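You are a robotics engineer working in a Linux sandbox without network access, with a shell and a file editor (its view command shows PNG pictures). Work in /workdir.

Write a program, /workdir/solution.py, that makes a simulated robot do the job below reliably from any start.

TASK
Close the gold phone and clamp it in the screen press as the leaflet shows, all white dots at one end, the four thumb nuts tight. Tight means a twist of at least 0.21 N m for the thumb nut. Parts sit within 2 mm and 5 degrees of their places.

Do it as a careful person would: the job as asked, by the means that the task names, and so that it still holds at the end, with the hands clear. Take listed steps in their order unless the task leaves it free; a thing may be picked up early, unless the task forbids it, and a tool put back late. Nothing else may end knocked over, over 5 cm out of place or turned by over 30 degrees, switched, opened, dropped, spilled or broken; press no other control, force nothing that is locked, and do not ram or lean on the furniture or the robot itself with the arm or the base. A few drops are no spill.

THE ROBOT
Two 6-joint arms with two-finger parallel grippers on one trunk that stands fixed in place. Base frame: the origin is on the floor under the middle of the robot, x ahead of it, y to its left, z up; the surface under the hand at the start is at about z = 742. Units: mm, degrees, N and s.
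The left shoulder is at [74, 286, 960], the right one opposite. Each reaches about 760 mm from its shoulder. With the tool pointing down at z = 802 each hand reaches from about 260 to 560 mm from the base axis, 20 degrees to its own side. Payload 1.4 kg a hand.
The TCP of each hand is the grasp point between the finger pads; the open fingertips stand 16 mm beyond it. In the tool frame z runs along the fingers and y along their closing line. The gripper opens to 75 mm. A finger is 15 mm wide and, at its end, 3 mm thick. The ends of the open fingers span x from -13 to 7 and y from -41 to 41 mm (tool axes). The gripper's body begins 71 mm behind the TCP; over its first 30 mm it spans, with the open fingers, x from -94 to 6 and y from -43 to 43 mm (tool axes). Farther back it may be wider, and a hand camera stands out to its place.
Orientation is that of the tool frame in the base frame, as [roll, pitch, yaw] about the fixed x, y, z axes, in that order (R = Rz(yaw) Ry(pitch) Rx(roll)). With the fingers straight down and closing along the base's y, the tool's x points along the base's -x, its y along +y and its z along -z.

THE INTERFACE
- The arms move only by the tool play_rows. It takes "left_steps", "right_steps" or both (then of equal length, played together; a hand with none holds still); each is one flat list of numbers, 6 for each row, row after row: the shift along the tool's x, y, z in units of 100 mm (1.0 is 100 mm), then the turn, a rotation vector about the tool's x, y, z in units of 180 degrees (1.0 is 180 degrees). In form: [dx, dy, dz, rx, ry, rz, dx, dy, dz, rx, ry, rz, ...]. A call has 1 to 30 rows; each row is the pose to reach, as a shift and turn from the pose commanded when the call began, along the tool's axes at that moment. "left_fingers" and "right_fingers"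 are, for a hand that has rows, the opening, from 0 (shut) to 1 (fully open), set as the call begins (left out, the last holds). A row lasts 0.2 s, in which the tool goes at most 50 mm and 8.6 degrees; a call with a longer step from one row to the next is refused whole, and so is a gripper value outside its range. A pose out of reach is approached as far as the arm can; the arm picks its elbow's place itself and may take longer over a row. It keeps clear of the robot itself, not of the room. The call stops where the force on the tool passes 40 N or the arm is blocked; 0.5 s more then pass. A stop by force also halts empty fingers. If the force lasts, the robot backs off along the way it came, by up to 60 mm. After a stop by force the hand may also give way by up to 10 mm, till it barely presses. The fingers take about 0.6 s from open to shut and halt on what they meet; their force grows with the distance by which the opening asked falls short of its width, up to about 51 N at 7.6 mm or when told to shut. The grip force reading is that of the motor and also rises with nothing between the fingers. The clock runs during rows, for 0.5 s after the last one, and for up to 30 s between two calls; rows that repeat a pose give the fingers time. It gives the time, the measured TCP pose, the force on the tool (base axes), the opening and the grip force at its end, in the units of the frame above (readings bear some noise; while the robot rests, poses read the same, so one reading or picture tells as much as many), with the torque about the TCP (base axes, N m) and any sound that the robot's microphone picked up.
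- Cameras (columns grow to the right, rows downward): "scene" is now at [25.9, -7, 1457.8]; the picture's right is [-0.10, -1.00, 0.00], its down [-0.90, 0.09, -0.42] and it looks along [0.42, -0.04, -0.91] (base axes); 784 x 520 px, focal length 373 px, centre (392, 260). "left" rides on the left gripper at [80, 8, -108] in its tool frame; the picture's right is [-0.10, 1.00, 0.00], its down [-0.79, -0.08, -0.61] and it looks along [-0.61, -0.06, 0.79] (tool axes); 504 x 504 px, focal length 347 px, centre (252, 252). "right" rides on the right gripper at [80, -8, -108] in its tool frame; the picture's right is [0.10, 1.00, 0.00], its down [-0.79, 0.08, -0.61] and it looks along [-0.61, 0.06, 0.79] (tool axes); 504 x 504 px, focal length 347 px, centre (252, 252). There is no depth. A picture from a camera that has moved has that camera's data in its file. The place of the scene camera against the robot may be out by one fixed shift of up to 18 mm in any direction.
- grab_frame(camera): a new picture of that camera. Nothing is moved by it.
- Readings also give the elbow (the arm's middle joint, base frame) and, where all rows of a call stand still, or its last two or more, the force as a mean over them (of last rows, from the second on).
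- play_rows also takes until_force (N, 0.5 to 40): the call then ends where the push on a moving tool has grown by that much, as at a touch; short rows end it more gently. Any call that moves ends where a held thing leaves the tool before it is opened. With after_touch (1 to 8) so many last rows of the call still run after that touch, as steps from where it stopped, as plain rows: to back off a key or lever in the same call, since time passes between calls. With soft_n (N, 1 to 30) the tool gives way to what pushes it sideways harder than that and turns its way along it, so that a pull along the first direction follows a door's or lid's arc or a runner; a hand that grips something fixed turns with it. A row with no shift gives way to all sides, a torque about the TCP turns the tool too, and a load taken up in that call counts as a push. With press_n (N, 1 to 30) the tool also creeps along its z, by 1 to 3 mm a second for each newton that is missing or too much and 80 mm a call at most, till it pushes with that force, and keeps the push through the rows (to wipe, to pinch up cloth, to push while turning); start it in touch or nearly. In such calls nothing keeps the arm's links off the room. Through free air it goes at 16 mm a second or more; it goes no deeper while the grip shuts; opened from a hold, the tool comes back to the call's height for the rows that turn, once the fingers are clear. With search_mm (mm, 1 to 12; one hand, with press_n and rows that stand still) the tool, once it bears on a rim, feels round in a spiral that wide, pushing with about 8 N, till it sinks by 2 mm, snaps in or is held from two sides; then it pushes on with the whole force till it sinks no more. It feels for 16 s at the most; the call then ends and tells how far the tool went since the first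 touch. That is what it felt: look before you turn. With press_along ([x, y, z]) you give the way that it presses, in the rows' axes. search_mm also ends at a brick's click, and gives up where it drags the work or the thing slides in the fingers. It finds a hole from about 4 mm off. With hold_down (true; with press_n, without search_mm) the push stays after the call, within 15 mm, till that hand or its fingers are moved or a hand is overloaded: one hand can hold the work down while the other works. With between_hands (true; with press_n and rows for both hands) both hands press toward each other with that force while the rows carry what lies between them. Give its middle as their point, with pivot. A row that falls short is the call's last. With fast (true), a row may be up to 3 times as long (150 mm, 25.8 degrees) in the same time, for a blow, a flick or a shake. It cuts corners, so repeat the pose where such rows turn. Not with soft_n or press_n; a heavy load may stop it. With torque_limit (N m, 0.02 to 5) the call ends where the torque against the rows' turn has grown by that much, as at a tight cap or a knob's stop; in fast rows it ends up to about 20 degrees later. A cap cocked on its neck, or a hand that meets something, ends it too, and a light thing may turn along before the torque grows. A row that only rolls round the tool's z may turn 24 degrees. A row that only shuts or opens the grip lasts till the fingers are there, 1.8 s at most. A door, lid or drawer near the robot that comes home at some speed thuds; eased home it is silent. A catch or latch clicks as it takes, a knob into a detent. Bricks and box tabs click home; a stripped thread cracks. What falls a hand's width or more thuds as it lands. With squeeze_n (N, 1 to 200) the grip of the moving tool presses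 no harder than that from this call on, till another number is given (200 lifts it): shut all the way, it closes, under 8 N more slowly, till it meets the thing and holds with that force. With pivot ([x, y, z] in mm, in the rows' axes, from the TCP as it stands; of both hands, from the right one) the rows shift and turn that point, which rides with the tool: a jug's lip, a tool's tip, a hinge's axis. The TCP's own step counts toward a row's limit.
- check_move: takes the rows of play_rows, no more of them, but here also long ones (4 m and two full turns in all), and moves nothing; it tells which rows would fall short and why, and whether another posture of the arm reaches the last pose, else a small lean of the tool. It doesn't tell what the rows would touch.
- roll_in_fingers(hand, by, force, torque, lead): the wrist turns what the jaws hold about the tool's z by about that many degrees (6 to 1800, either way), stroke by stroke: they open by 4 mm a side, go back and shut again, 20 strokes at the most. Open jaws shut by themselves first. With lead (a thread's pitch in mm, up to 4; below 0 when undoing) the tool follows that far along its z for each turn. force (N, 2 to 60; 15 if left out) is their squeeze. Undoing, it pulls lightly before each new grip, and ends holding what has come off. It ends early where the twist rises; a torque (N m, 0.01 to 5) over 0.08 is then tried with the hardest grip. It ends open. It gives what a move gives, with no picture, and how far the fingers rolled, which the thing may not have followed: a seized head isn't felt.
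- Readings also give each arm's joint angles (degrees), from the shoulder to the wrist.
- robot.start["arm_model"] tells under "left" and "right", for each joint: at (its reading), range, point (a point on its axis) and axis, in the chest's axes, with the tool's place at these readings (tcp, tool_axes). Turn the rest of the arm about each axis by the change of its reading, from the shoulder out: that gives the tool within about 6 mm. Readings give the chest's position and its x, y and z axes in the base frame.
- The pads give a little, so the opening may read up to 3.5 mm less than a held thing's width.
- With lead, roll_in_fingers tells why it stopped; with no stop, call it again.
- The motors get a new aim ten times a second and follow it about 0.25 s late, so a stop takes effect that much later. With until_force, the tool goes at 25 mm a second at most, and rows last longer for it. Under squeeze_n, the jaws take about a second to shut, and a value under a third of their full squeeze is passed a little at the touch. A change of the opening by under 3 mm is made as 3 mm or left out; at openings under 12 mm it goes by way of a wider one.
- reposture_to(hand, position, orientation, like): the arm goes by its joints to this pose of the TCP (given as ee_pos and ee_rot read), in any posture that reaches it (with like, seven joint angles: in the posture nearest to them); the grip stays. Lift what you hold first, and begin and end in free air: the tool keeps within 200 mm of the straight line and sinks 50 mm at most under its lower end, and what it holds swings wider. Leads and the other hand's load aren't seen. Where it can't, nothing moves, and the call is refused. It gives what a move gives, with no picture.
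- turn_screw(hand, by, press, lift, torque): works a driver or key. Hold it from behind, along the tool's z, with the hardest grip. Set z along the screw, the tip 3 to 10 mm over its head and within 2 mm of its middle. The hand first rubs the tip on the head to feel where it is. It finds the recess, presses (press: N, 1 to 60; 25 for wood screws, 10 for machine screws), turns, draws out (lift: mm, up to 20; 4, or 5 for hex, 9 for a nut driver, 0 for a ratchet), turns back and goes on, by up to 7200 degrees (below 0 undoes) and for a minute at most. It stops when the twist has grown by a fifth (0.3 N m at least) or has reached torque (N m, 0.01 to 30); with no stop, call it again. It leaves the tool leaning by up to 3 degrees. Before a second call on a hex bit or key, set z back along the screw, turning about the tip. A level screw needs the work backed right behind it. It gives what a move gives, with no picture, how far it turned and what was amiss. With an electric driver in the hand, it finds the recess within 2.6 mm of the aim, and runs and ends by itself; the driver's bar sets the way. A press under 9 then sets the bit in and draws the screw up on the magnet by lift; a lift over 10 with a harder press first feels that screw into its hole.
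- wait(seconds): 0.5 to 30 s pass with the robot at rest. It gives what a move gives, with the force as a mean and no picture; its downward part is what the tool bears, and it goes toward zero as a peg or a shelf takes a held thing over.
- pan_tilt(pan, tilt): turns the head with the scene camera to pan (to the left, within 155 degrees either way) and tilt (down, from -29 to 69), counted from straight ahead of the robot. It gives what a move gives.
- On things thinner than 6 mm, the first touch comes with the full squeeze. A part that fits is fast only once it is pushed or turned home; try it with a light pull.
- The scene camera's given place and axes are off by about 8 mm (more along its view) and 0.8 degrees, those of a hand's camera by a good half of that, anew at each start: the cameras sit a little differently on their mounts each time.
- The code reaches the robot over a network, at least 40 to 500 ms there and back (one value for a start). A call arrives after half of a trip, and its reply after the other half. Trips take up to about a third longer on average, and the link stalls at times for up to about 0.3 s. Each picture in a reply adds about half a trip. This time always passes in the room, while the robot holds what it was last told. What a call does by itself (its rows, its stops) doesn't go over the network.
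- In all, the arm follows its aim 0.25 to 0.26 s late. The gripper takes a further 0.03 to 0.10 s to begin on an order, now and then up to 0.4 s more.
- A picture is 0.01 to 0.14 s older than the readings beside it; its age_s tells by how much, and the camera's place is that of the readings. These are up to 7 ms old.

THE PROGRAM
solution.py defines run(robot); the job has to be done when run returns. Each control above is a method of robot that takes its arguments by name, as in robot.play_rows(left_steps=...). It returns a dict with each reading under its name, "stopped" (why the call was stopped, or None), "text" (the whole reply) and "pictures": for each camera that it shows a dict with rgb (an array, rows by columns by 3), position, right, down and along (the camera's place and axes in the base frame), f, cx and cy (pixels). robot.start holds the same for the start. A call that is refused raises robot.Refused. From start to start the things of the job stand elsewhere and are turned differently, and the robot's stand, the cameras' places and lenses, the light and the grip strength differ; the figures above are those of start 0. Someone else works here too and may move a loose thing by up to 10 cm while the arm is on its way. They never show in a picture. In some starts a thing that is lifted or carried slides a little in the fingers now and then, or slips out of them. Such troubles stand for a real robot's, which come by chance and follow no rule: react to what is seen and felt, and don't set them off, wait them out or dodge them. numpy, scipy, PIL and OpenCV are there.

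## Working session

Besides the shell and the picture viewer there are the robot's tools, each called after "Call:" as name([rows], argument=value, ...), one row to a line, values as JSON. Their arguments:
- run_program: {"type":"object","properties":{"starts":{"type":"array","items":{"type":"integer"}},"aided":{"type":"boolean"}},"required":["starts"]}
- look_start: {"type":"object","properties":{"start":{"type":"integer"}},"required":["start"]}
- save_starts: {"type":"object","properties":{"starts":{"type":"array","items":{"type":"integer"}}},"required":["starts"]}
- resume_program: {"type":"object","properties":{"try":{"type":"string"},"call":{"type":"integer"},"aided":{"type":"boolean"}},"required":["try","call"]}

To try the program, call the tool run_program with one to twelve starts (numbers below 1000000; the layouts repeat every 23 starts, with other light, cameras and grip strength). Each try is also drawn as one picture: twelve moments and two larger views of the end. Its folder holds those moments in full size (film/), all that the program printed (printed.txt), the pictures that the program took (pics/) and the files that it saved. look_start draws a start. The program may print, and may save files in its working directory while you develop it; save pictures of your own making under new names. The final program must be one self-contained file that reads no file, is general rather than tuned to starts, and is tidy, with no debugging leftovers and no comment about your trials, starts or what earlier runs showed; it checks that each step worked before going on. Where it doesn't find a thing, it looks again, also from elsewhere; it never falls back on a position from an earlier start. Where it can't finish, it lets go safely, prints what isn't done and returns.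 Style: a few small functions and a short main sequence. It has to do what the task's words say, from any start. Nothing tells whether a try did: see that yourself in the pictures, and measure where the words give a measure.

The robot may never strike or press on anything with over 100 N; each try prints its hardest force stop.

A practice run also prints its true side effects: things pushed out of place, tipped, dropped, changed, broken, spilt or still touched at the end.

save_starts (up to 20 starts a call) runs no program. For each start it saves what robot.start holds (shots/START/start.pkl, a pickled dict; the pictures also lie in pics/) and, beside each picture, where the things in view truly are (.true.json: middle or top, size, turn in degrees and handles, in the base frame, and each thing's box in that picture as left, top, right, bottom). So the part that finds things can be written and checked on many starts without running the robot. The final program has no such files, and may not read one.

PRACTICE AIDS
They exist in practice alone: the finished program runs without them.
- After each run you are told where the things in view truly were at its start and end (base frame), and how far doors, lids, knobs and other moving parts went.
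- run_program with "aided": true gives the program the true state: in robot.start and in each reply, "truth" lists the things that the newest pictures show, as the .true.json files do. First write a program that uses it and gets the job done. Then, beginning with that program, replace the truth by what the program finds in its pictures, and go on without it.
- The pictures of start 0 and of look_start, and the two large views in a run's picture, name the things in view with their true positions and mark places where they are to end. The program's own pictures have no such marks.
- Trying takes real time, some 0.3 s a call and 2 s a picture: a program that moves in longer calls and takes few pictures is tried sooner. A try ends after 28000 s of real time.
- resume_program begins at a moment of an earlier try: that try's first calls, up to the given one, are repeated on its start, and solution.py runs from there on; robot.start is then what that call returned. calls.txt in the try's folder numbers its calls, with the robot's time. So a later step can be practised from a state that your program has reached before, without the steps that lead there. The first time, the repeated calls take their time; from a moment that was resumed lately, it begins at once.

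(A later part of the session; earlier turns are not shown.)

View /workdir/runs/004_start0/film.png

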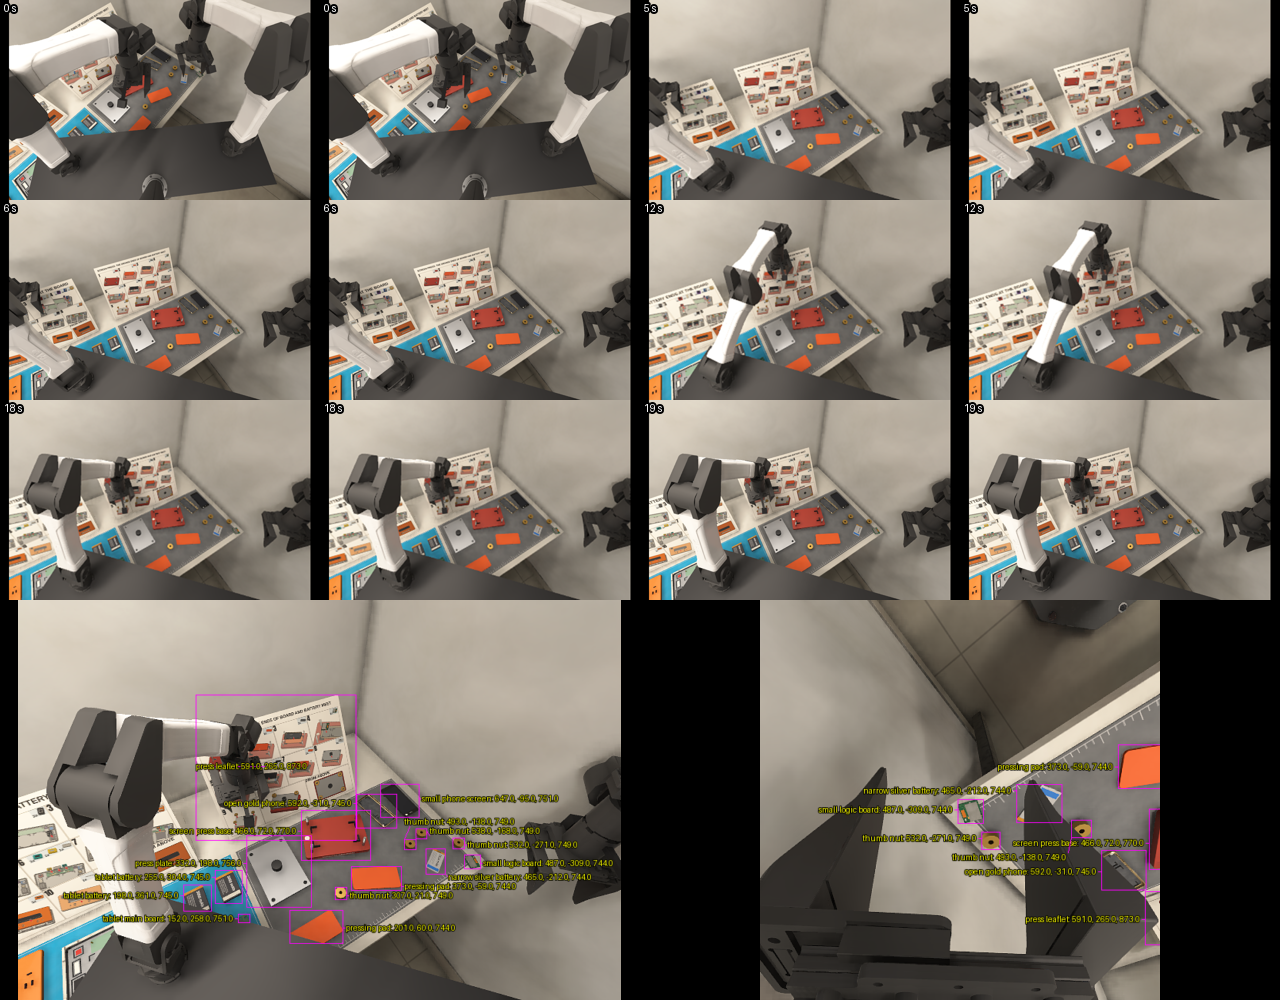

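```bash
cd /workdir; cat > mont.py <<'E'
import sys,cv2,numpy as np
def mont(ims,cols,scale=1):
    h=max(i.shape[0] for i in ims); w=max(i.shape[1] for i in ims)
    rows=(len(ims)+cols-1)//cols
    M=np.zeros((rows*h,cols*w,3),np.uint8)
    for k,i in enumerate(ims): M[k//cols*h:k//cols*h+i.shape[0],k%cols*w:k%cols*w+i.shape[1]]=i
    return cv2.resize(M,None,fx=scale,fy=scale,interpolation=cv2.INTER_CUBIC if scale>1 else cv2.INTER_AREA)
if __name__=='__main__':
    out,cols,scale,rot=sys.argv[1],int(sys.argv[2]),float(sys.argv[3]),int(sys.argv[4])
    ims=[cv2.imread(f) for f in sys.argv[5:]]
    if rot: ims=[i[::-1,::-1].copy() for i in ims]
    for i,f in zip(ims,sys.argv[5:]): cv2.putText(i,f.split('/')[-1][:-4],(3,12),0,.4,(0,255,255),1)
    cv2.imwrite(out,mont(ims,cols,scale))
E
P=runs/004_start0/pics; python3 mont.py pics/a.png 1 2 0 $P/005_scene.png;  python3 mont.py pics/b.png 2 1.7 1 $P/007_left.png $P/009_left.png $P/012_left.png $P/018_left.png
```

```text
(no output)
```

View /workdir/pics/a.png

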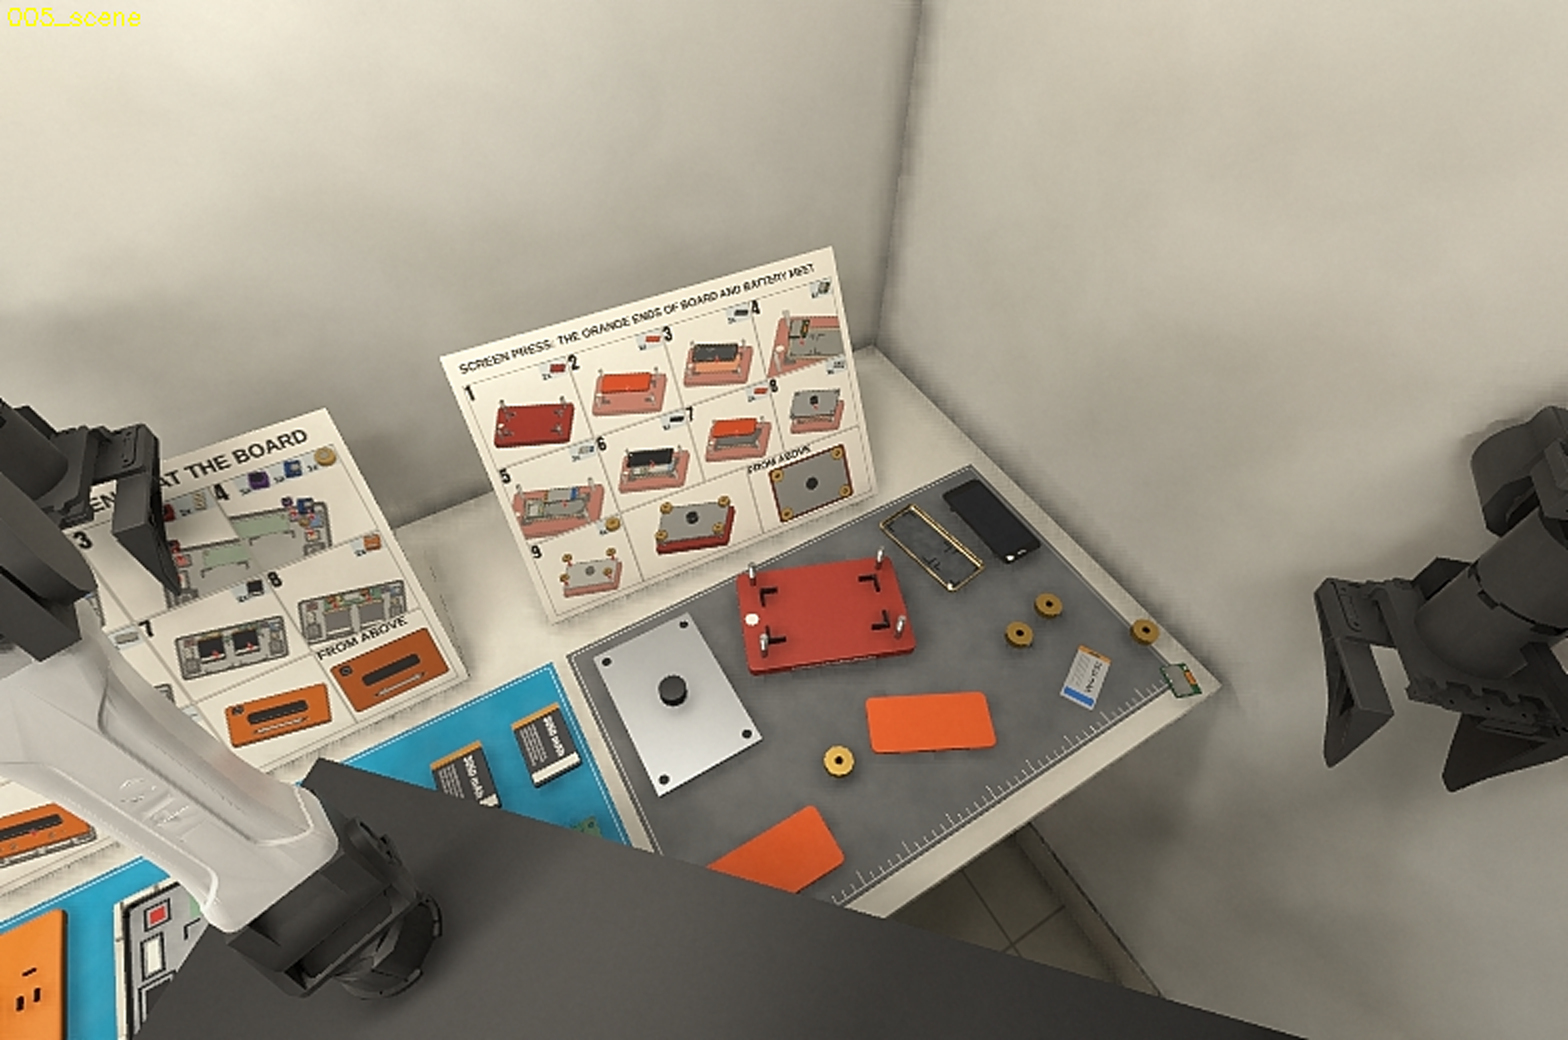

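View /workdir/pics/b.png

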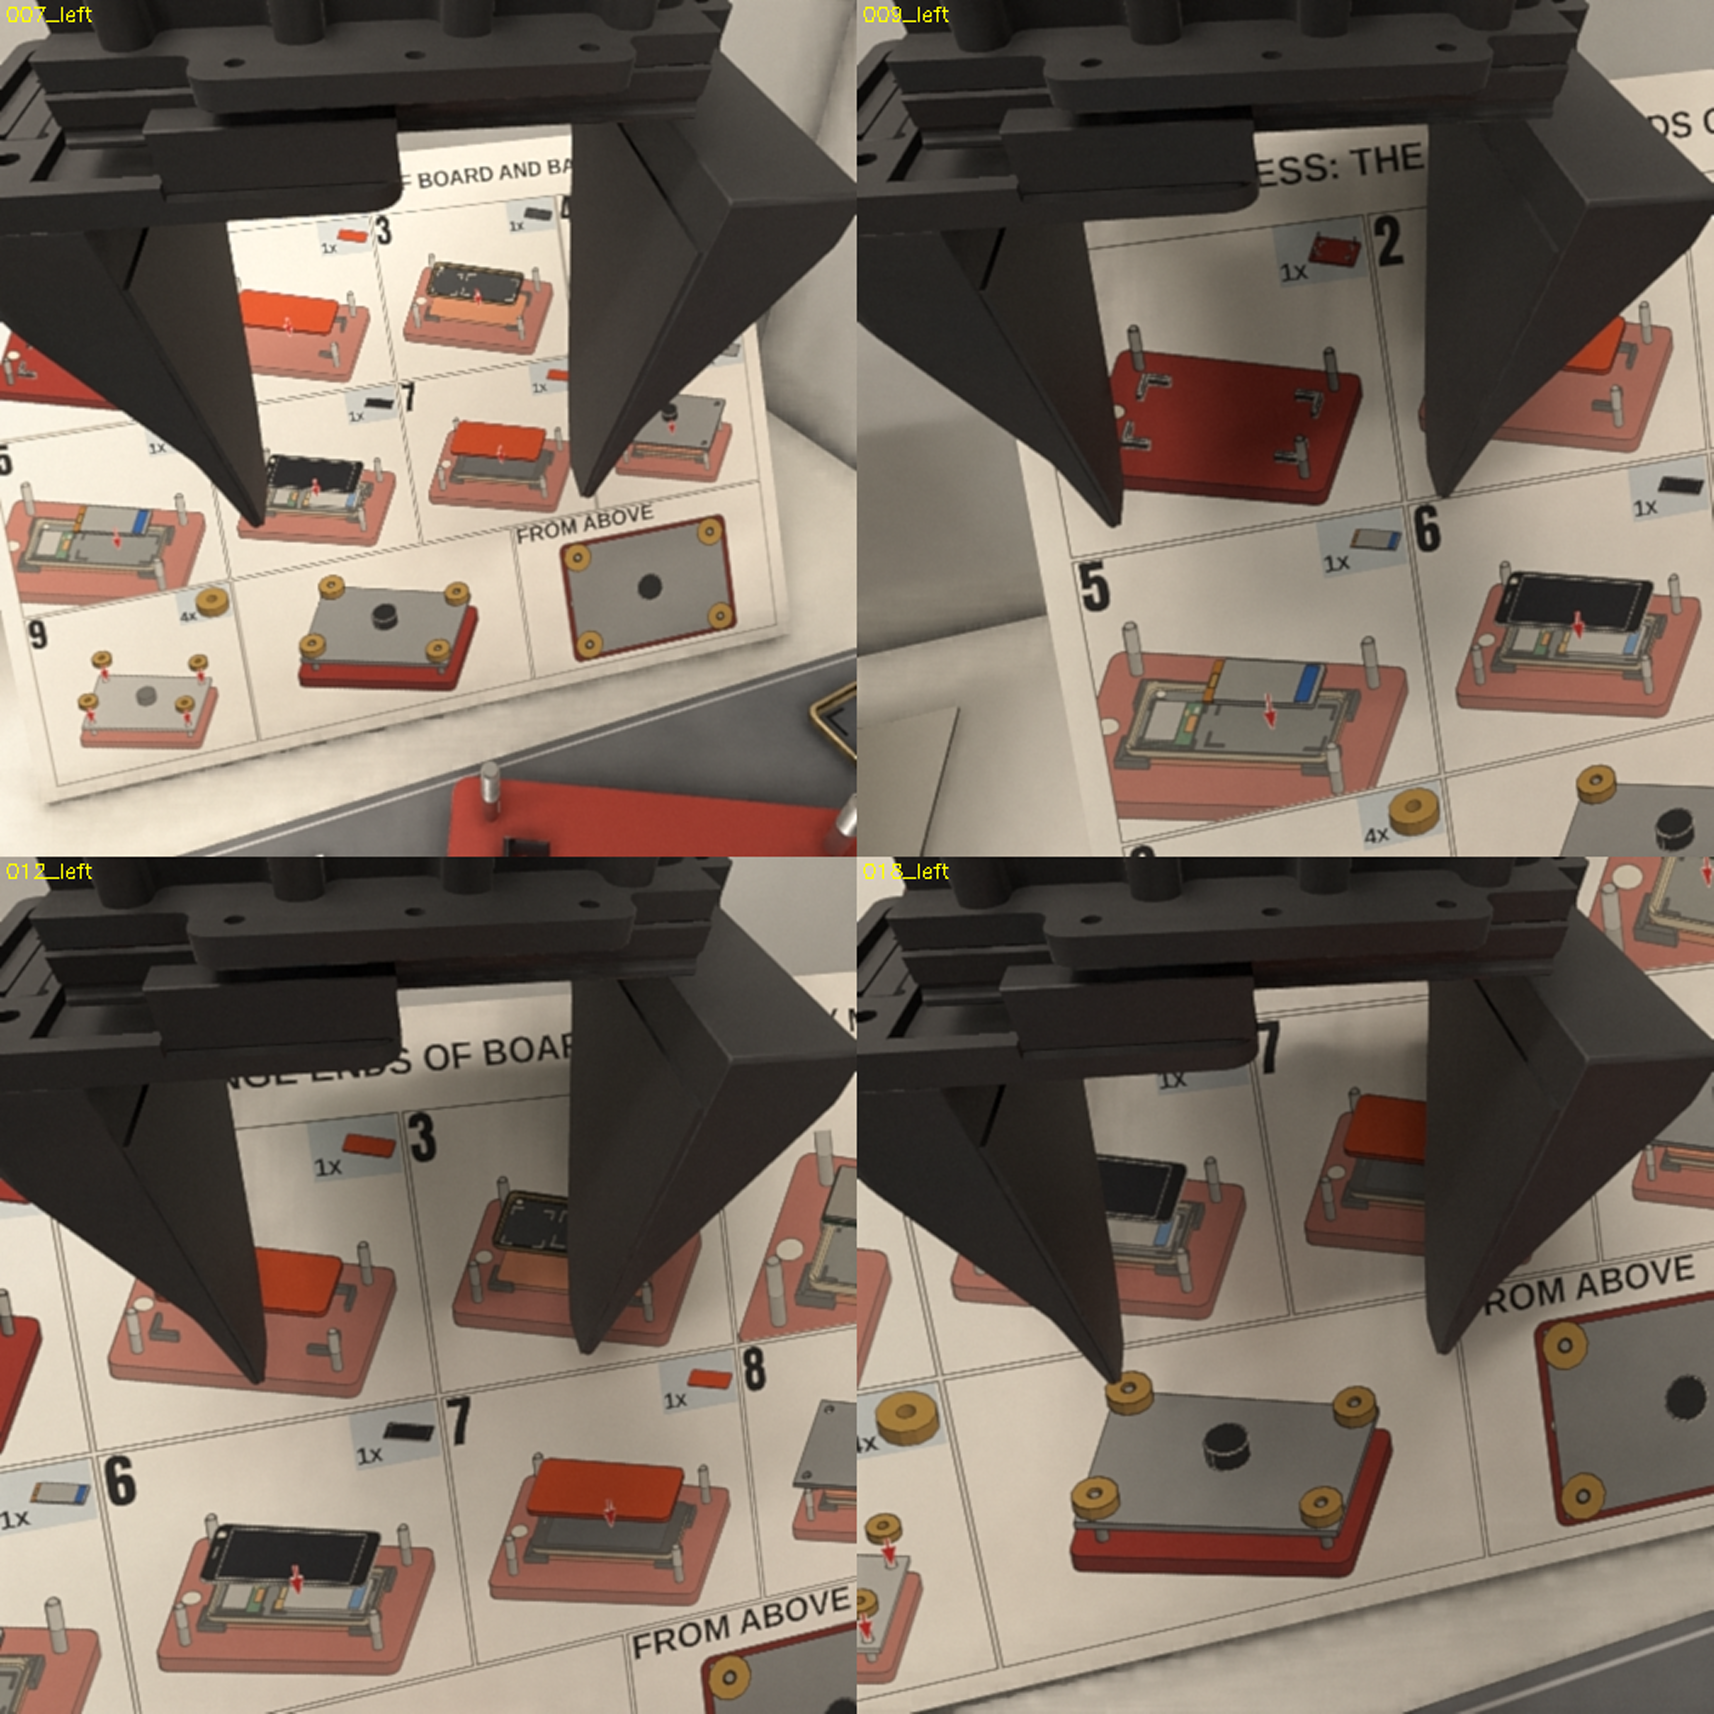

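```bash
cd /workdir
cat > dev.py <<'E'
import json,cv2,numpy as np,pickle
def load(f):
    d=json.load(open(f[:-4]+'.json')); d={k:np.array(v) if isinstance(v,list) else v for k,v in d.items()}
    d['rgb']=cv2.imread(f)[:,:,::-1].copy(); return d
def proj(p,X):
    D=X-p['position']; z=D@p['along']
    return np.stack([p['cx']+p['f']*(D@p['right'])/z,p['cy']+p['f']*(D@p['down'])/z],-1)
def rect45(p,z=742,u=(50,900),v=(-700,300),s=1):
    U,V=np.meshgrid(np.arange(u[1],u[0],-s),np.arange(v[1],v[0],-s),indexing='ij')
    X=np.stack([(U-V)/2**.5,(U+V)/2**.5,0*U+z],-1)
    m=proj(p,X).astype(np.float32)
    return cv2.remap(p['rgb'],m[...,0]-.5,m[...,1]-.5,cv2.INTER_CUBIC)
E
python3 -c "
from dev import *
p=load('runs/004_start0/pics/005_scene.png')
im=rect45(p)[:,:,::-1].copy()
for u in range(100,900,100): cv2.putText(im,str(u),(0,900-u),0,.4,(0,0,255)); cv2.line(im,(0,900-u),(1000,900-u),(0,255,0),1)
for v in range(-600,300,100): cv2.putText(im,str(v),(300-v,10),0,.4,(0,0,255)); cv2.line(im,(300-v,0),(300-v,900),(0,255,0),1)
cv2.imwrite('pics/a.png',im)
"; head -c 1500 runs/004_start0/printed.txt; grep -a "^\['" runs/004_start0/printed.txt
python3 - <<'E'
import json,numpy as np
for s in range(23):
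    T={}
    for c in ['scene','left','right']:
        for t in json.load(open(f'/workdir/shots/{s}/pics/000_{c}.true.json'))['things']: T[(t['name'],tuple(t['centre']))]=t
    o=[]
    for n in ['screen press base','open gold phone','small phone screen','press leaflet']:
        for k,t in T.items():
            if k[0]==n:
                x,y,_=k[1]; o.append(f"{n.split()[-1]} u{(x+y)/2**.5:.0f} v{(y-x)/2**.5:.0f} L{np.hypot(x-60,y-300):.0f} R{np.hypot(x-60,y+300):.0f}")
    print(s,' | '.join(o))
E
```

```text
[{'name': 'screen press base', 'centre': [466.0, 72.0, 770.0], 'size': [180.0, 122.0, 55.0], 'yaw': -66.0, 'tilt': 0, 'foot_top_z': [742.0, 797.0]}, {'name': 'pressing pad', 'centre': [201.0, 60.0, 744.0], 'size': [124.0, 58.0, 5.0], 'yaw': -45.0, 'tilt': 0, 'foot_top_z': [742.0, 747.0]}, {'name': 'open gold phone', 'centre': [592.0, -31.0, 745.0], 'size': [124.0, 58.0, 7.0], 'yaw': 53.0, 'tilt': 0, 'foot_top_z': [742.0, 749.0]}, {'name': 'small logic board', 'centre': [487.0, -309.0, 744.0], 'size': [30.0, 36.0, 4.0], 'yaw': -64.0, 'tilt': 0, 'foot_top_z': [742.0, 746.0]}, {'name': 'narrow silver battery', 'centre': [465.0, -212.0, 744.0], 'size': [68.0, 34.0, 4.0], 'yaw': 163.0, 'tilt': 0, 'foot_top_z': [742.0, 746.0]}, {'name': 'small phone screen', 'centre': [647.0, -95.0, 751.0], 'size': [124.0, 58.0, 3.0], 'yaw': 45.0, 'tilt': 0, 'foot_top_z': [749.0, 752.0]}, {'name': 'pressing pad', 'centre': [373.0, -59.0, 744.0], 'size': [124.0, 58.0, 5.0], 'yaw': 108.0, 'tilt': 0, 'foot_top_z': [742.0, 747.0]}, {'name': 'press plate', 'centre': [332.0, 198.0, 756.0], 'size': [168.0, 112.0, 28.0], 'yaw': 45.0, 'tilt': 0, 'foot_top_z': [742.0, 770.0]}, {'name': 'thumb nut', 'centre': [493.0, -138.0, 749.0], 'size': [28.0, 28.0, 15.0], 'yaw': 6.0, 'tilt': 0, 'foot_top_z':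 [742.0, 757.0]}, {'name': 'thumb nut', 'centre': [538.0, -168.0, 749.0], 'size': [28.0, 28.0, 15.0], 'yaw': 140.0, 'tilt': 0, 'foot_top_z': [742.0, 757.0]}, {'name': 'thumb nut', 'centre': [532.0, -271.0, 749.0], 'si['Refused', 'start']
0 base u380 v-279 L466 R551 | phone u397 v-441 L627 R596 | screen u390 v-525 L708 R622 | leaflet u605 v-231 L532 R775
1 base u572 v-182 L474 R745 | phone u590 v-335 L606 R764 | screen u590 v-425 L683 R779
2 base u530 v-139 L414 R709 | phone u591 v-272 L555 R761 | screen u590 v-375 L639 R769
3 base u565 v-226 L503 R735 | phone u525 v-385 L617 R706 | screen u536 v-471 L700 R738
4 base u398 v-322 L512 R572 | phone u429 v-485 L677 R641 | screen u424 v-569 L757 R672
5 base u481 v-218 L449 R652 | phone u494 v-385 L604 R676 | screen u490 v-474 L686 R695 | leaflet u723 v-255 L632 R892
6 base u487 v-149 L395 R665 | phone u539 v-334 L578 R713 | screen u537 v-416 L650 R725 | leaflet u752 v-220 L632 R922
7 base u339 v-262 L440 R508 | phone u443 v-440 L638 R640 | screen u443 v-515 L711 R666
8 base u483 v-122 L371 R666 | phone u493 v-276 L506 R663 | screen u496 v-365 L587 R675 | leaflet u732 v-217 L614 R902
9 base u469 v-298 L514 R640 | phone u490 v-435 L649 R684 | screen u490 v-525 L734 R713
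10 base u458 v-259 L474 R628 | phone u490 v-385 L603 R673 | screen u487 v-466 L677 R690
11 base u474 v-224 L451 R645 | phone u487 v-388 L604 R670 | screen u485 v-468 L678 R689
12 base u445 v-273 L482 R615 | phone u447 v-416 L616 R637 | screen u436 v-520 L713 R661 | leaflet u670 v-219 L569 R841
13 base u481 v-182 L419 R655 | phone u496 v-346 L570 R672 | screen u490 v-425 L640 R681 | leaflet u718 v-235 L615 R888
14 base u513 v-164 L422 R689 | phone u545 v-336 L583 R719 | screen u542 v-421 L657 R731 | leaflet u749 v-257 L653 R919
15 base u489 v-214 L449 R660 | phone u461 v-380 L588 R643 | screen u487 v-466 L677 R690 | leaflet u707 v-211 L591 R878
16 base u456 v-241 L458 R626 | phone u490 v-385 L603 R673 | screen u490 v-474 L686 R695 | leaflet u705 v-313 L660 R877
17 base u510 v-187 L439 R683 | phone u547 v-327 L577 R720 | screen u540 v-425 L659 R729 | leaflet u771 v-213 L643 R942
18 base u548 v-163 L444 R723 | phone u550 v-332 L583 R724 | screen u536 v-417 L651 R724 | leaflet u752 v-101 L566 R934
19 base u466 v-189 L416 R639 | phone u502 v-338 L565 R677 | screen u493 v-416 L633 R682 | leaflet u697 v-125 L531 R876
20 base u495 v-277 L507 R665 | phone u488 v-444 L657 R684 | screen u490 v-525 L734 R713
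21 base u385 v-320 L507 R559 | phone u395 v-482 L667 R608 | screen u390 v-575 L757 R645 | leaflet u619 v-337 L624 R793
22 base u432 v-316 L517 R605 | phone u414 v-481 L670 R626 | screen u426 v-573 L762 R675
```

View /workdir/pics/a.png

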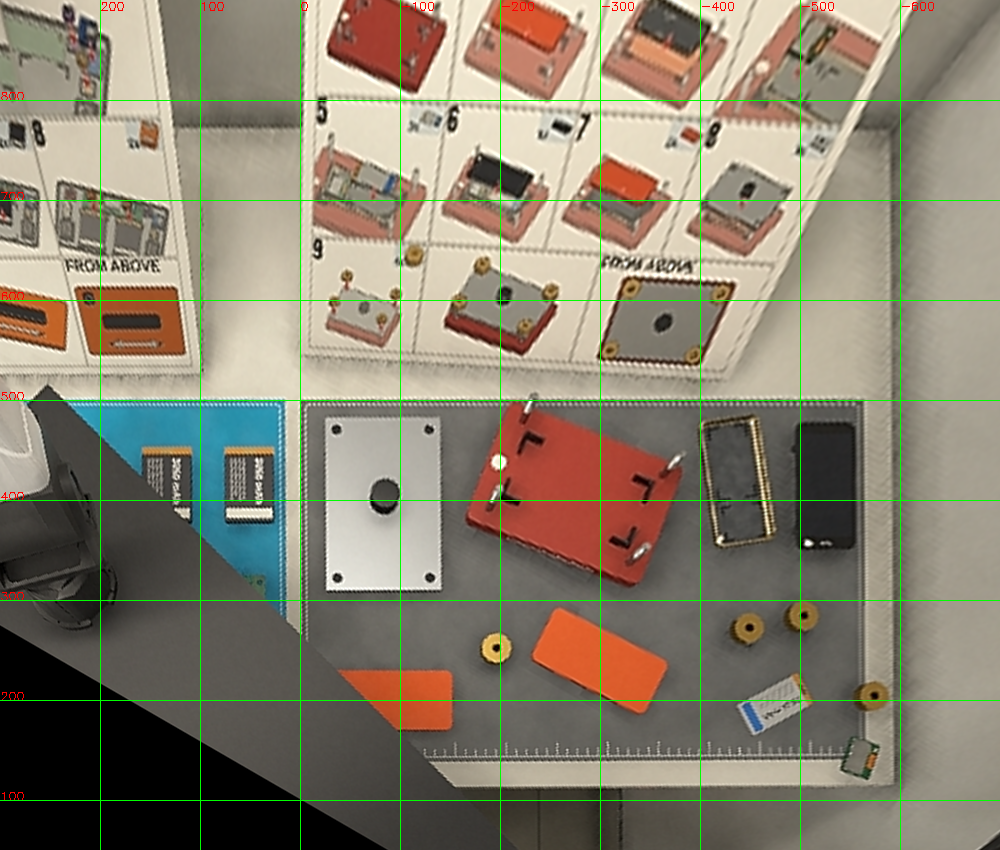

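```bash
cd /workdir; python3 - <<'E'
import pickle,numpy as np
np.set_printoptions(precision=2,suppress=True)
O=[]
for s in range(23):
    st=pickle.load(open(f'shots/{s}/start.pkl','rb'))
    for h in ['left','right']:
        m=st['arm_model'][h]; P=np.array(m['point']); A=np.array(m['axis']); q=np.array(m['at']); R=np.array(m['tool_axes']).T; t=np.array(m['tcp'])
        n=np.linalg.norm
        W=P[5]+A[5]*((P[4]-P[5])@A[5])
        ang=lambda v:np.degrees(np.arctan2(v@(P[1]-P[0])*0+v[:2]@((P[4]-P[0])[:2]/n((P[4]-P[0])[:2])),v[2]))
        pic=st['pictures'][h]
        from scipy.spatial.transform import Rotation as Rot
        Rm=Rot.from_euler('xyz',st[h+'_ee_rot'],degrees=True).as_matrix()
        O.append([n((P[1]-P[0])[:2]),n(P[3]-P[1]),n(P[4]-P[3]),n(W-P[4]),*(R.T@(t-W)),ang(P[3]-P[1])-q[1],ang(P[4]-P[3])-q[1]-q[3],ang(W-P[4])-q[1]-q[3]-q[4]])
        if s<4: print(h,pic['f'],Rm.T@(pic['position']-st[h+'_ee_pos']),np.round(1000*R.T@pic['along']),np.round(1000*R.T@pic['right']),st['chest position'],st['pictures']['scene']['f'],st['pictures']['scene']['position'],P[0])
print(np.mean(O,0),np.std(O,0))
print([pickle.load(open(f'shots/{s}/start.pkl','rb'))['pictures']['left']['f'] for s in range(23)])
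E
python3 mont.py pics/a.png 4 0.75 0 shots/{1,2,3,4,5,6,7,8}/pics/000_left.png
```

```text
left 346.6 [  79.41    8.54 -107.96] [-609.  -61.  791.] [-99. 995.   1.] [0.0, -0.1, 960.0] 372.8 [  25.9   -7.  1457.8] [ 60.  300.  -40.9]
right 346.6 [  79.76   -8.3  -108.24] [-609.   58.  791.] [ 97. 995.   1.] [0.0, -0.1, 960.0] 372.8 [  25.9   -7.  1457.8] [  60.  -300.   -40.9]
left 346.6 [  80.51    8.39 -107.12] [-609.  -60.  791.] [-99. 995.  -1.] [0.0, -0.1, 960.1] 354.8 [  29.6   37.5 1468.2] [ 60.  300.  -40.9]
right 346.6 [  79.85   -8.18 -108.34] [-609.   59.  791.] [ 96. 995.  -1.] [0.0, -0.1, 960.1] 354.8 [  29.6   37.5 1468.2] [  60.  -300.   -40.9]
left 346.6 [  79.39    8.25 -107.86] [-609.  -60.  791.] [-98. 995.  -0.] [0.0, -0.1, 960.2] 318.0 [  28.3   36.3 1466.5] [ 60.  300.  -40.9]
right 346.6 [  80.04   -8.15 -107.98] [-609.   59.  791.] [ 97. 995.  -0.] [0.0, -0.1, 960.2] 318.0 [  28.3   36.3 1466.5] [  60.  -300.   -40.9]
left 346.6 [  78.9     7.43 -107.64] [-609.  -58.  791.] [-97. 995.  -1.] [0.0, 0.0, 960.1] 380.5 [  31.4   16.2 1463.3] [ 60.  300.  -40.9]
right 346.6 [  80.66   -7.63 -108.58] [-609.   61.  791.] [ 98. 995.  -1.] [0.0, 0.0, 960.1] 380.5 [  31.4   16.2 1463.3] [  60.  -300.   -40.9]
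[ 20.   264.   252.24  74.    44.     0.   166.3   -0.   -13.76 -31.3 ] [  0.03   0.03   0.04   0.04   0.04   0.04   0.04   0.01   0.01 101.44]
[346.6, 346.6, 346.6, 346.6, 346.6, 346.6, 346.6, 346.6, 346.6, 346.6, 346.6, 346.6, 346.6, 346.6, 346.6, 346.6, 346.6, 346.6, 346.6, 346.6, 346.6, 346.6, 346.6]
```

View /workdir/pics/a.png

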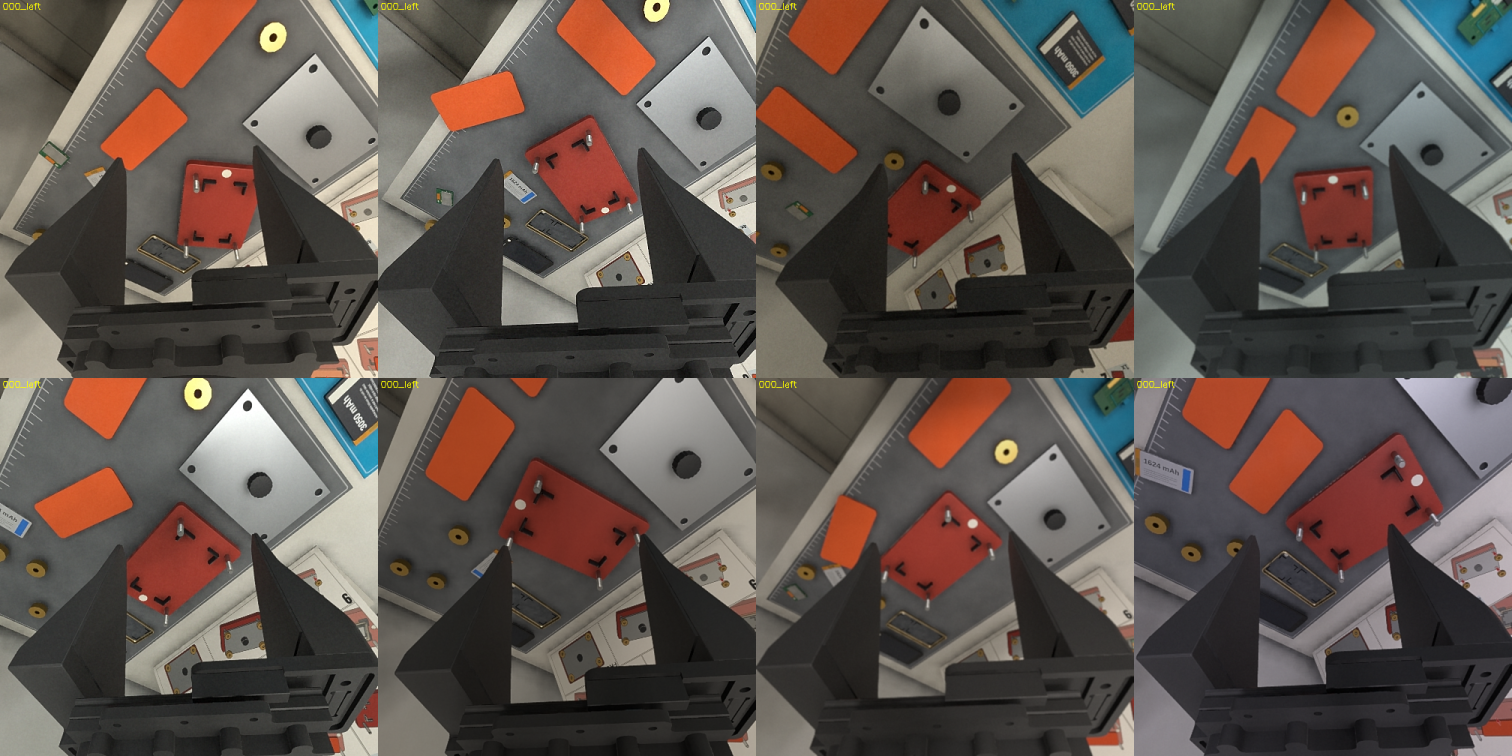

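```bash
cd /workdir; mkdir -p src; cat > src/kin.py <<'E'
import numpy as np
import cv2
from scipy.spatial.transform import Rotation as Rot

SHOULDER = {"left": np.array([60.0, 300.0, 960.0]), "right": np.array([60.0, -300.0, 960.0])}
UPPER, FORE, WRIST, ELBOW_ZERO = 264.0, 252.24, 74.0, 13.76
TOOL = np.array([44.0, 0.0, 166.3])
Q_MIN = np.array([-140.0, -88.0, 13.76, -88.0, -88.0, -118.0])
Q_MAX = np.array([140.0, 118.0, 175.0, 88.0, 88.0, 118.0])
UP = np.array([0.0, 0.0, 1.0])
norm = np.linalg.norm


def rot(axis, degrees):
    c, s = np.cos(np.radians(degrees)), np.sin(np.radians(degrees))
    i, j = (axis + 1) % 3, (axis + 2) % 3
    R = np.eye(3)
    R[i, i], R[i, j], R[j, i], R[j, j] = c, -s, s, c
    return R


def frame(R=np.eye(3), p=(0, 0, 0)):
    T = np.eye(4)
    T[:3, :3], T[:3, 3] = R, p
    return T


def inv(T):
    return frame(T[:3, :3].T, -T[:3, :3].T @ T[:3, 3])


def apply(T, points):
    return np.asarray(points, float) @ T[:3, :3].T + T[:3, 3]


def rotvec(R):
    return np.degrees(cv2.Rodrigues(np.ascontiguousarray(R))[0].ravel())


def from_rotvec(v):
    return cv2.Rodrigues(np.radians(np.asarray(v, float)))[0]


def wrap(degrees, period=360.0):
    return (degrees + period / 2) % period - period / 2


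def links(side, q):
    """Frames of the six joints and of the tool."""
    turn = frame(rot(2, q[0]), SHOULDER[side])
    upper = turn @ frame(rot(1, q[1]), (20, 0, 0))
    fore = upper @ frame(rot(1, q[2] - ELBOW_ZERO), (0, 0, UPPER))
    wrist = fore @ frame(rot(1, q[3] + ELBOW_ZERO), (0, 0, FORE))
    swing = wrist @ frame(rot(0, q[4]), (0, 0, WRIST))
    roll = swing @ frame(rot(2, q[5]))
    return [turn, upper, fore, wrist, swing, roll, roll @ frame(p=TOOL)]


def fk(side, q):
    return links(side, q)[-1]


def ik(side, T):
    """Joint angles for a tool pose, or None where the arm is too short."""
    R = T[:3, :3]
    w = T[:3, 3] - R @ TOOL - SHOULDER[side]
    turn = np.degrees(np.arctan2(w[1], w[0]))
    M = rot(2, -turn) @ R
    pitch = np.arctan2(M[0, 2], M[2, 2]) % (2 * np.pi)
    out, up = np.hypot(w[0], w[1]) - 20 - WRIST * np.sin(pitch), w[2] - WRIST * np.cos(pitch)
    c = (out * out + up * up - UPPER ** 2 - FORE ** 2) / (2 * UPPER * FORE)
    if abs(c) > 1:
        return None
    bend = np.arccos(c)
    upper = np.arctan2(out, up) - np.arctan2(FORE * np.sin(bend), UPPER + FORE * c)
    upper, bend, pitch, swing, roll = np.degrees(
        [upper, bend, pitch, -np.arcsin(M[1, 2]), np.arctan2(M[1, 0], M[1, 1])])
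    return np.array([turn, upper, bend + ELBOW_ZERO, pitch - upper - bend - ELBOW_ZERO, swing, roll])
E
cat > src/probe_lib.py <<'E'

import pickle
np.set_printoptions(precision=2,suppress=True,linewidth=200)
LOG=[]
def tool(p,yaw,lean=0,side=0):
    return frame(rot(2,yaw)@rot(1,180-lean)@rot(0,side),p)
class Arm:
    def __init__(s,robot,side):
        s.robot,s.side=robot,side; s.read(robot.start); s.cmd=s.T.copy()
    def read(s,r):
        s.r=r; s.T=frame(Rot.from_euler('xyz',r[s.side+'_ee_rot'],degrees=True).as_matrix(),r[s.side+'_ee_pos']); s.q=ik(s.side,s.T)
        s.F=np.array(r[s.side+'_wrist_force']); s.M=np.array(r[s.side+'_torque']); s.w=r[s.side+'_gripper_width']
    def play(s,poses,fingers=None,**kw):
        for k in range(0,len(poses),30):
            rows=[]
            for P in poses[k:k+30]:
                D=inv(s.cmd)@P; rows+=[*(D[:3,3]/100),*(rotvec(D[:3,:3])/180)]
            a={s.side+'_steps':[float(x) for x in rows]}
            if fingers is not None: a[s.side+'_fingers']=fingers/75
            r=s.robot.play_rows(**a,**kw); s.read(r); s.cmd=poses[k:k+30][-1].copy()
            if 'now the measured' in r['text']: s.cmd=s.T.copy()
            LOG.append(dict(side=s.side,cmd=s.cmd.copy(),T=s.T.copy(),r={k:v for k,v in r.items() if k!='pictures'},kw=kw))
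            if r['stopped']: print('STOP',r['stopped']); break
        return r
    def goq(s,q,**kw):
        q0=ik(s.side,s.cmd)
        if q0 is None: q0=s.q
        q=np.array(q,float)
        for n in range(2,200):
            P=[s.cmd]+[fk(s.side,q0+(q-q0)*k/n) for k in range(1,n+1)]
            D=[inv(a)@b for a,b in zip(P,P[1:])]
            if max(norm(d[:3,3]) for d in D)<40 and max(norm(rotvec(d[:3,:3])) for d in D)<8: break
        return s.play(P[1:]+[P[-1]],**kw)
    def line(s,T,step=20,hold=1,**kw):
        D=inv(s.cmd)@T; v=rotvec(D[:3,:3]); n=int(max(norm(D[:3,3])/step,norm(v)/6))+1
        return s.play([s.cmd@frame(from_rotvec(v*k/n),D[:3,3]*k/n) for k in range(1,n+1)]+[T]*hold,**kw)
    def pic(s,cam=None,tag=''):
        r=s.robot.grab_frame(camera=cam or s.side); p=r['pictures'][cam or s.side]
        LOG.append(dict(side=s.side,cmd=s.cmd.copy(),T=s.T.copy(),pic=p,w=s.w,tag=tag,truth=r.get('truth'),F=s.F,M=s.M)); return p
def save():
    pickle.dump(LOG,open('log.pkl','wb'))
PARK={'left':[35,-16,118,78,0,0],'right':[48,-16,118,78,0,0]}
def things(r):
    d={}
    for t in r['truth']: d.setdefault(t['name'].split()[-1] if 'tablet' not in t['name'] else 'x',[]).append(t)
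    return d
def safe(side,q,wall,back,zmin=805):
    if q is None or (q<Q_MIN+3).any() or (q>Q_MAX-3).any() or q[2]<28: return False
    L=links(side,q)
    P=[(apply(L[6],[x,y,z]),r) for x,y,z,r in [(0,42,14,3),(0,-42,14,3),(-40,80,-60,15),(-40,-80,-60,15),(-90,50,-80,10),(-90,-50,-80,10),(90,0,-115,35)]]
    P+=[(L[3][:3,3],55),(apply(L[3],[-55,0,74]),45),(L[4][:3,3],45)]
    for p,r in P:
        u,v=(p[0]+p[1])/2**.5,(p[1]-p[0])/2**.5
        if v-r<wall+20 or p[2]-r<zmin or (u-back)*.82-(p[2]-742)*.57+r>-15 or (p[0]-r<160 and p[2]-r<920): return False
    return True
E
cat > src/p1.py <<'E'

def run(robot):
    L,R=Arm(robot,'left'),Arm(robot,'right')
    LOG.append(dict(start={k:v for k,v in robot.start.items()}))
    r=R.goq(PARK['right']); print(r['text'],r['pictures'].keys())
    L.goq(PARK['left'])
    robot.pan_tilt(pan=8,tilt=55)
    L.pic('scene'); th=things(LOG[-1])
    c=th['screen'][0]['centre']; wall=(c[1]-c[0])/2**.5-68; back=(c[0]+c[1])/2**.5+120
    rng=np.random.default_rng(0)
    for A,names in ((L,['plate','base','base','base','base','pad','nut','phone']),(R,['pad','base','base','phone','screen','screen','battery','board'])):
        for name in names:
            t=min(th[name],key=lambda t:abs(norm(t['centre']-SHOULDER[A.side])-450))
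            for k in range(2):
                for tries in range(3000):
                    T=tool([0,0,0],rng.uniform(-180,180),rng.uniform(-35,40),rng.uniform(-20,20))
                    cam=np.array([80,0,-108.]); aim=np.array([rng.uniform(10,30),0,16.])-cam; aim/=norm(aim)
                    T[:3,3]=t['centre']-T[:3,:3]@(cam+aim*(rng.uniform(150,260 if name in('base','plate') else 200)+tries/20))
                    q=ik(A.side,T)
                    if safe(A.side,q,wall,back) and all(safe(A.side,A.q+(q-A.q)*k/8,wall-10,back+10,800) for k in range(2,8)): break
                else: print('none',name); continue
                A.goq(q); A.pic(tag=name); print(A.side,name,q,A.q-q,A.F,A.M)
        q=A.q.copy(); q[1:]=[0,100,78,0,0]; A.goq(q)
        A.goq(PARK[A.side])
    save()
E
cat src/kin.py src/probe_lib.py src/p1.py > solution.py; python3 -c "
from solution import *
for s in range(3):
  st=pickle.load(open(f'shots/{s}/start.pkl','rb'))
  class R: start=st
  for h in ['left','right']:
    a=Arm(R,h); print(a.q,st[h+'_joint angles'],abs(fk(h,a.q)-a.T).max(),fk(h,PARK[h])[:3,3])
"
```

```text
[-45.25  18.77  86.3   74.08  -0.7  -44.84] [45.2, 18.8, 0.0, 86.2, 74.2, 90.7, 44.8] 2.842170943040401e-14 [187.26 389.11 981.22]
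[18.62 16.91 88.77 73.56 -0.69 18.62] [18.6, 16.9, 0.0, 88.8, 73.5, 89.3, 18.6] 1.1368683772161603e-13 [ 163.95 -184.55  981.22]
[-11.02   6.36 101.76  71.29  -0.62 -10.92] [11.0, 6.3, 0.0, 101.9, 71.2, 90.6, 10.9] 1.1368683772161603e-13 [187.26 389.11 981.22]
[48.21 24.92 77.71 76.7  -0.6  47.91] [48.2, 25.0, 0.0, 77.6, 76.8, 89.4, 47.9] 1.1368683772161603e-13 [ 163.95 -184.55  981.22]
[-8.65  3.19 95.42 80.68  0.7  -8.55] [8.6, 3.2, 0.0, 95.4, 80.7, 89.3, 8.5] 1.1368683772161603e-13 [187.26 389.11 981.22]
[48.49 25.51 76.7  76.97 -0.73 48.3 ] [48.5, 25.6, 0.0, 76.6, 77.0, 89.3, 48.2] 2.2737367544323206e-13 [ 163.95 -184.55  981.22]
```

Call:
run_program(starts=[0], aided=true)

```text
start 0: the program ran to its end; ended at 125 s after 72 calls; force stops 0; side effects: none; picture: runs/005_start0/film.png
truly, at the start (base frame, mm): screen press base middle [466.0, 72.0, 770.0], turned -66.0 degrees; pressing pad middle [201.0, 60.0, 744.0], turned -45.0 degrees; open gold phone middle [592.0, -31.0, 745.0], turned 53.0 degrees; small logic board middle [487.0, -309.0, 744.0], turned -64.0 degrees; narrow silver battery middle [465.0, -212.0, 744.0], turned 163.0 degrees; small phone screen middle [647.0, -95.0, 751.0], turned 45.0 degrees; pressing pad middle [373.0, -59.0, 744.0], turned 108.0 degrees; press plate middle [332.0, 198.0, 756.0], turned 45.0 degrees; thumb nut middle [493.0, -138.0, 749.0], turned 6.0 degrees; thumb nut middle [538.0, -168.0, 749.0], turned 140.0 degrees; thumb nut middle [532.0, -271.0, 749.0], turned -129.0 degrees; thumb nut middle [307.0, 21.0, 749.0], turned 98.0 degrees; tablet main board middle [152.0, 258.0, 751.0], turned -45.0 degrees; tablet battery middle [255.0, 304.0, 745.0], turned -45.0 degrees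; tablet battery middle [198.0, 361.0, 745.0], turned -45.0 degrees; press leaflet middle [591.0, 265.0, 873.0], turned -48.0 degrees
truly, at the end (base frame, mm): screen press base middle [466.0, 72.0, 770.0], turned -66.0 degrees; pressing pad middle [201.0, 60.0, 744.0], turned -45.0 degrees; open gold phone middle [592.0, -31.0, 745.0], turned 53.0 degrees; narrow silver battery middle [465.0, -212.0, 744.0], turned 163.0 degrees; small phone screen middle [647.0, -95.0, 751.0], turned 45.0 degrees; pressing pad middle [373.0, -59.0, 744.0], turned 108.0 degrees; press plate middle [332.0, 198.0, 756.0], turned 45.0 degrees; thumb nut middle [493.0, -138.0, 749.0], turned 6.0 degrees; thumb nut middle [538.0, -168.0, 749.0], turned 140.0 degrees; thumb nut middle [307.0, 21.0, 749.0], turned 98.0 degrees; tablet battery middle [198.0, 361.0, 745.0], turned -45.0 degrees; open tablet middle [57.0, 467.0, 755.0], turned -45.0 degrees; tablet main board middle [152.0, 258.0, 751.0], turned -45.0 degrees; tablet battery middle [255.0, 304.0, 745.0], turned -45.0 degrees; tablet leaflet middle [218.0, 628.0, 873.0], turned -45.0 degrees
85.44] [ 0.91 -1.8   4.67 -3.66  2.68 -4.39] [ 1.6 -2.8 -0.3] [ 0.    0.04 -0.05]
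left nut [ -58.08   43.8    80.08   72.05  -22.24 -114.94] [ 1.92 -3.48  4.82 -4.37  3.58 -2.41] [-2.3  2.8  0.6] [-0.07  0.01 -0.05]
left phone [-34.9   69.35  33.42  60.19  -2.01 113.15] [  2.82  -9.66  18.42 -10.42   1.87  -3.21] [-4.9  1.7  0.9] [0.03 0.03 0.03]
left phone [-40.58  57.56  61.48  38.53 -14.17 111.42] [ 2.68 -2.92  7.85 -5.3   2.34 -3.19] [ 3.7 -2.6 -1.7] [ 0.02  0.07 -0.04]
right pad [34.93 34.79 94.84 48.12  2.61 62.16] [ 0.28 -0.97  0.81  0.02 -0.48 -0.34] [-2.6 -1.4  0.3] [0.04 0.02 0.04]
right pad [34.73 43.22 81.2  59.56  0.83 49.36] [ 0.21 -0.99  0.74 -0.85  0.57  0.29] [-2.6 -0.6  0. ] [-0.01 -0.05 -0.04]
right base [ 38.83  52.82  57.96  56.7  -14.3  -86.04] [-0.28 -0.69 -0.08  0.11  0.63  0.45] [-3.5 -2.5 -0.2] [-0.01 -0.05 -0.04]
right base [ 34.69  57.46  51.4   56.22 -20.21 -22.26] [ 0.38 -0.52 -0.12  0.21  0.56 -0.55] [-5.8 -2.3 -0.2] [-0.02 -0.05  0.04]
right base [56.59 43.77 78.85 37.94 35.72 68.46] [-0.35  1.05 -0.27  0.3  -0.63 -0.51] [ 1.8  3.6 -0.5] [-0.04  0.07  0.02]
right base [52.   48.14 71.78 43.87 24.82 83.64] [ 0.25 -0.5   0.3  -0.41  0.53 -0.5 ] [-1.9 -2.5 -1.2] [-0.04 -0.04 -0.03]
right phone [ 26.86  66.23  36.75  61.19  -2.46 -50.7 ] [ 0.23 -0.91  0.52 -0.72  0.49  0.36] [-5.3 -3.1 -0.4] [ 0.01 -0.08 -0.03]
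right phone [26.17 69.74 29.61 60.61 -2.27 -4.99] [ 0.26 -1.18  1.26 -0.64  0.17 -0.32] [-5.7 -2.2 -0.4] [-0.02  0.01  0.03]
right screen [21.52 51.95 64.1  33.8   7.78 21.32] [ 0.31  1.25 -1.39  0.51 -0.53 -0.37] [5.7 2.7 0.3] [-0.01  0.07  0.03]
right screen [29.29 66.65 37.65 52.22 25.41 15.48] [-0.15 -1.11  1.82 -1.13 -0.71  0.32] [-3.  -1.6  0. ] [0.06 0.03 0.01]
right screen [20.69 59.94 46.1  52.11  9.6  70.72] [ 0.34  1.55 -0.95  0.38  0.73 -0.31] [ 4.3  2.4 -0.4] [-0.08 -0.04  0.02]
right screen [19.82 58.13 53.61 42.15  8.49 54.67] [ 0.37  1.57 -0.71  0.69  0.83  0.5 ] [ 5.   2.1 -0.4] [-0.04  0.05 -0.03]
right battery [ 20.37  18.25 121.91  14.94  14.58  12.07] [ 0.14  0.77 -0.49  0.57 -0.33  0.3 ] [ 2.8  2.1 -0.1] [0.   0.07 0.03]
right battery [12.66 34.85 94.04 43.5   6.04 39.93] [ 0.4  -0.72  0.26 -0.12  0.7  -0.26] [-2.7 -0.9 -0.5] [-0.01 -0.04  0.02]
right board [ 15.95  30.52 104.18  37.53  35.01  81.9 ] [-0.45  0.93 -0.53  0.47 -0.85 -0.74] [ 2.6  0.4 -1.1] [0.02 0.01 0.02]
right board [  7.44  21.17 114.64  24.95  17.83  45.25] [ 0.3   1.01 -0.65  0.56  0.54  0.21] [ 2.2  1.  -0.4] [-0.03  0.02 -0.04]
```

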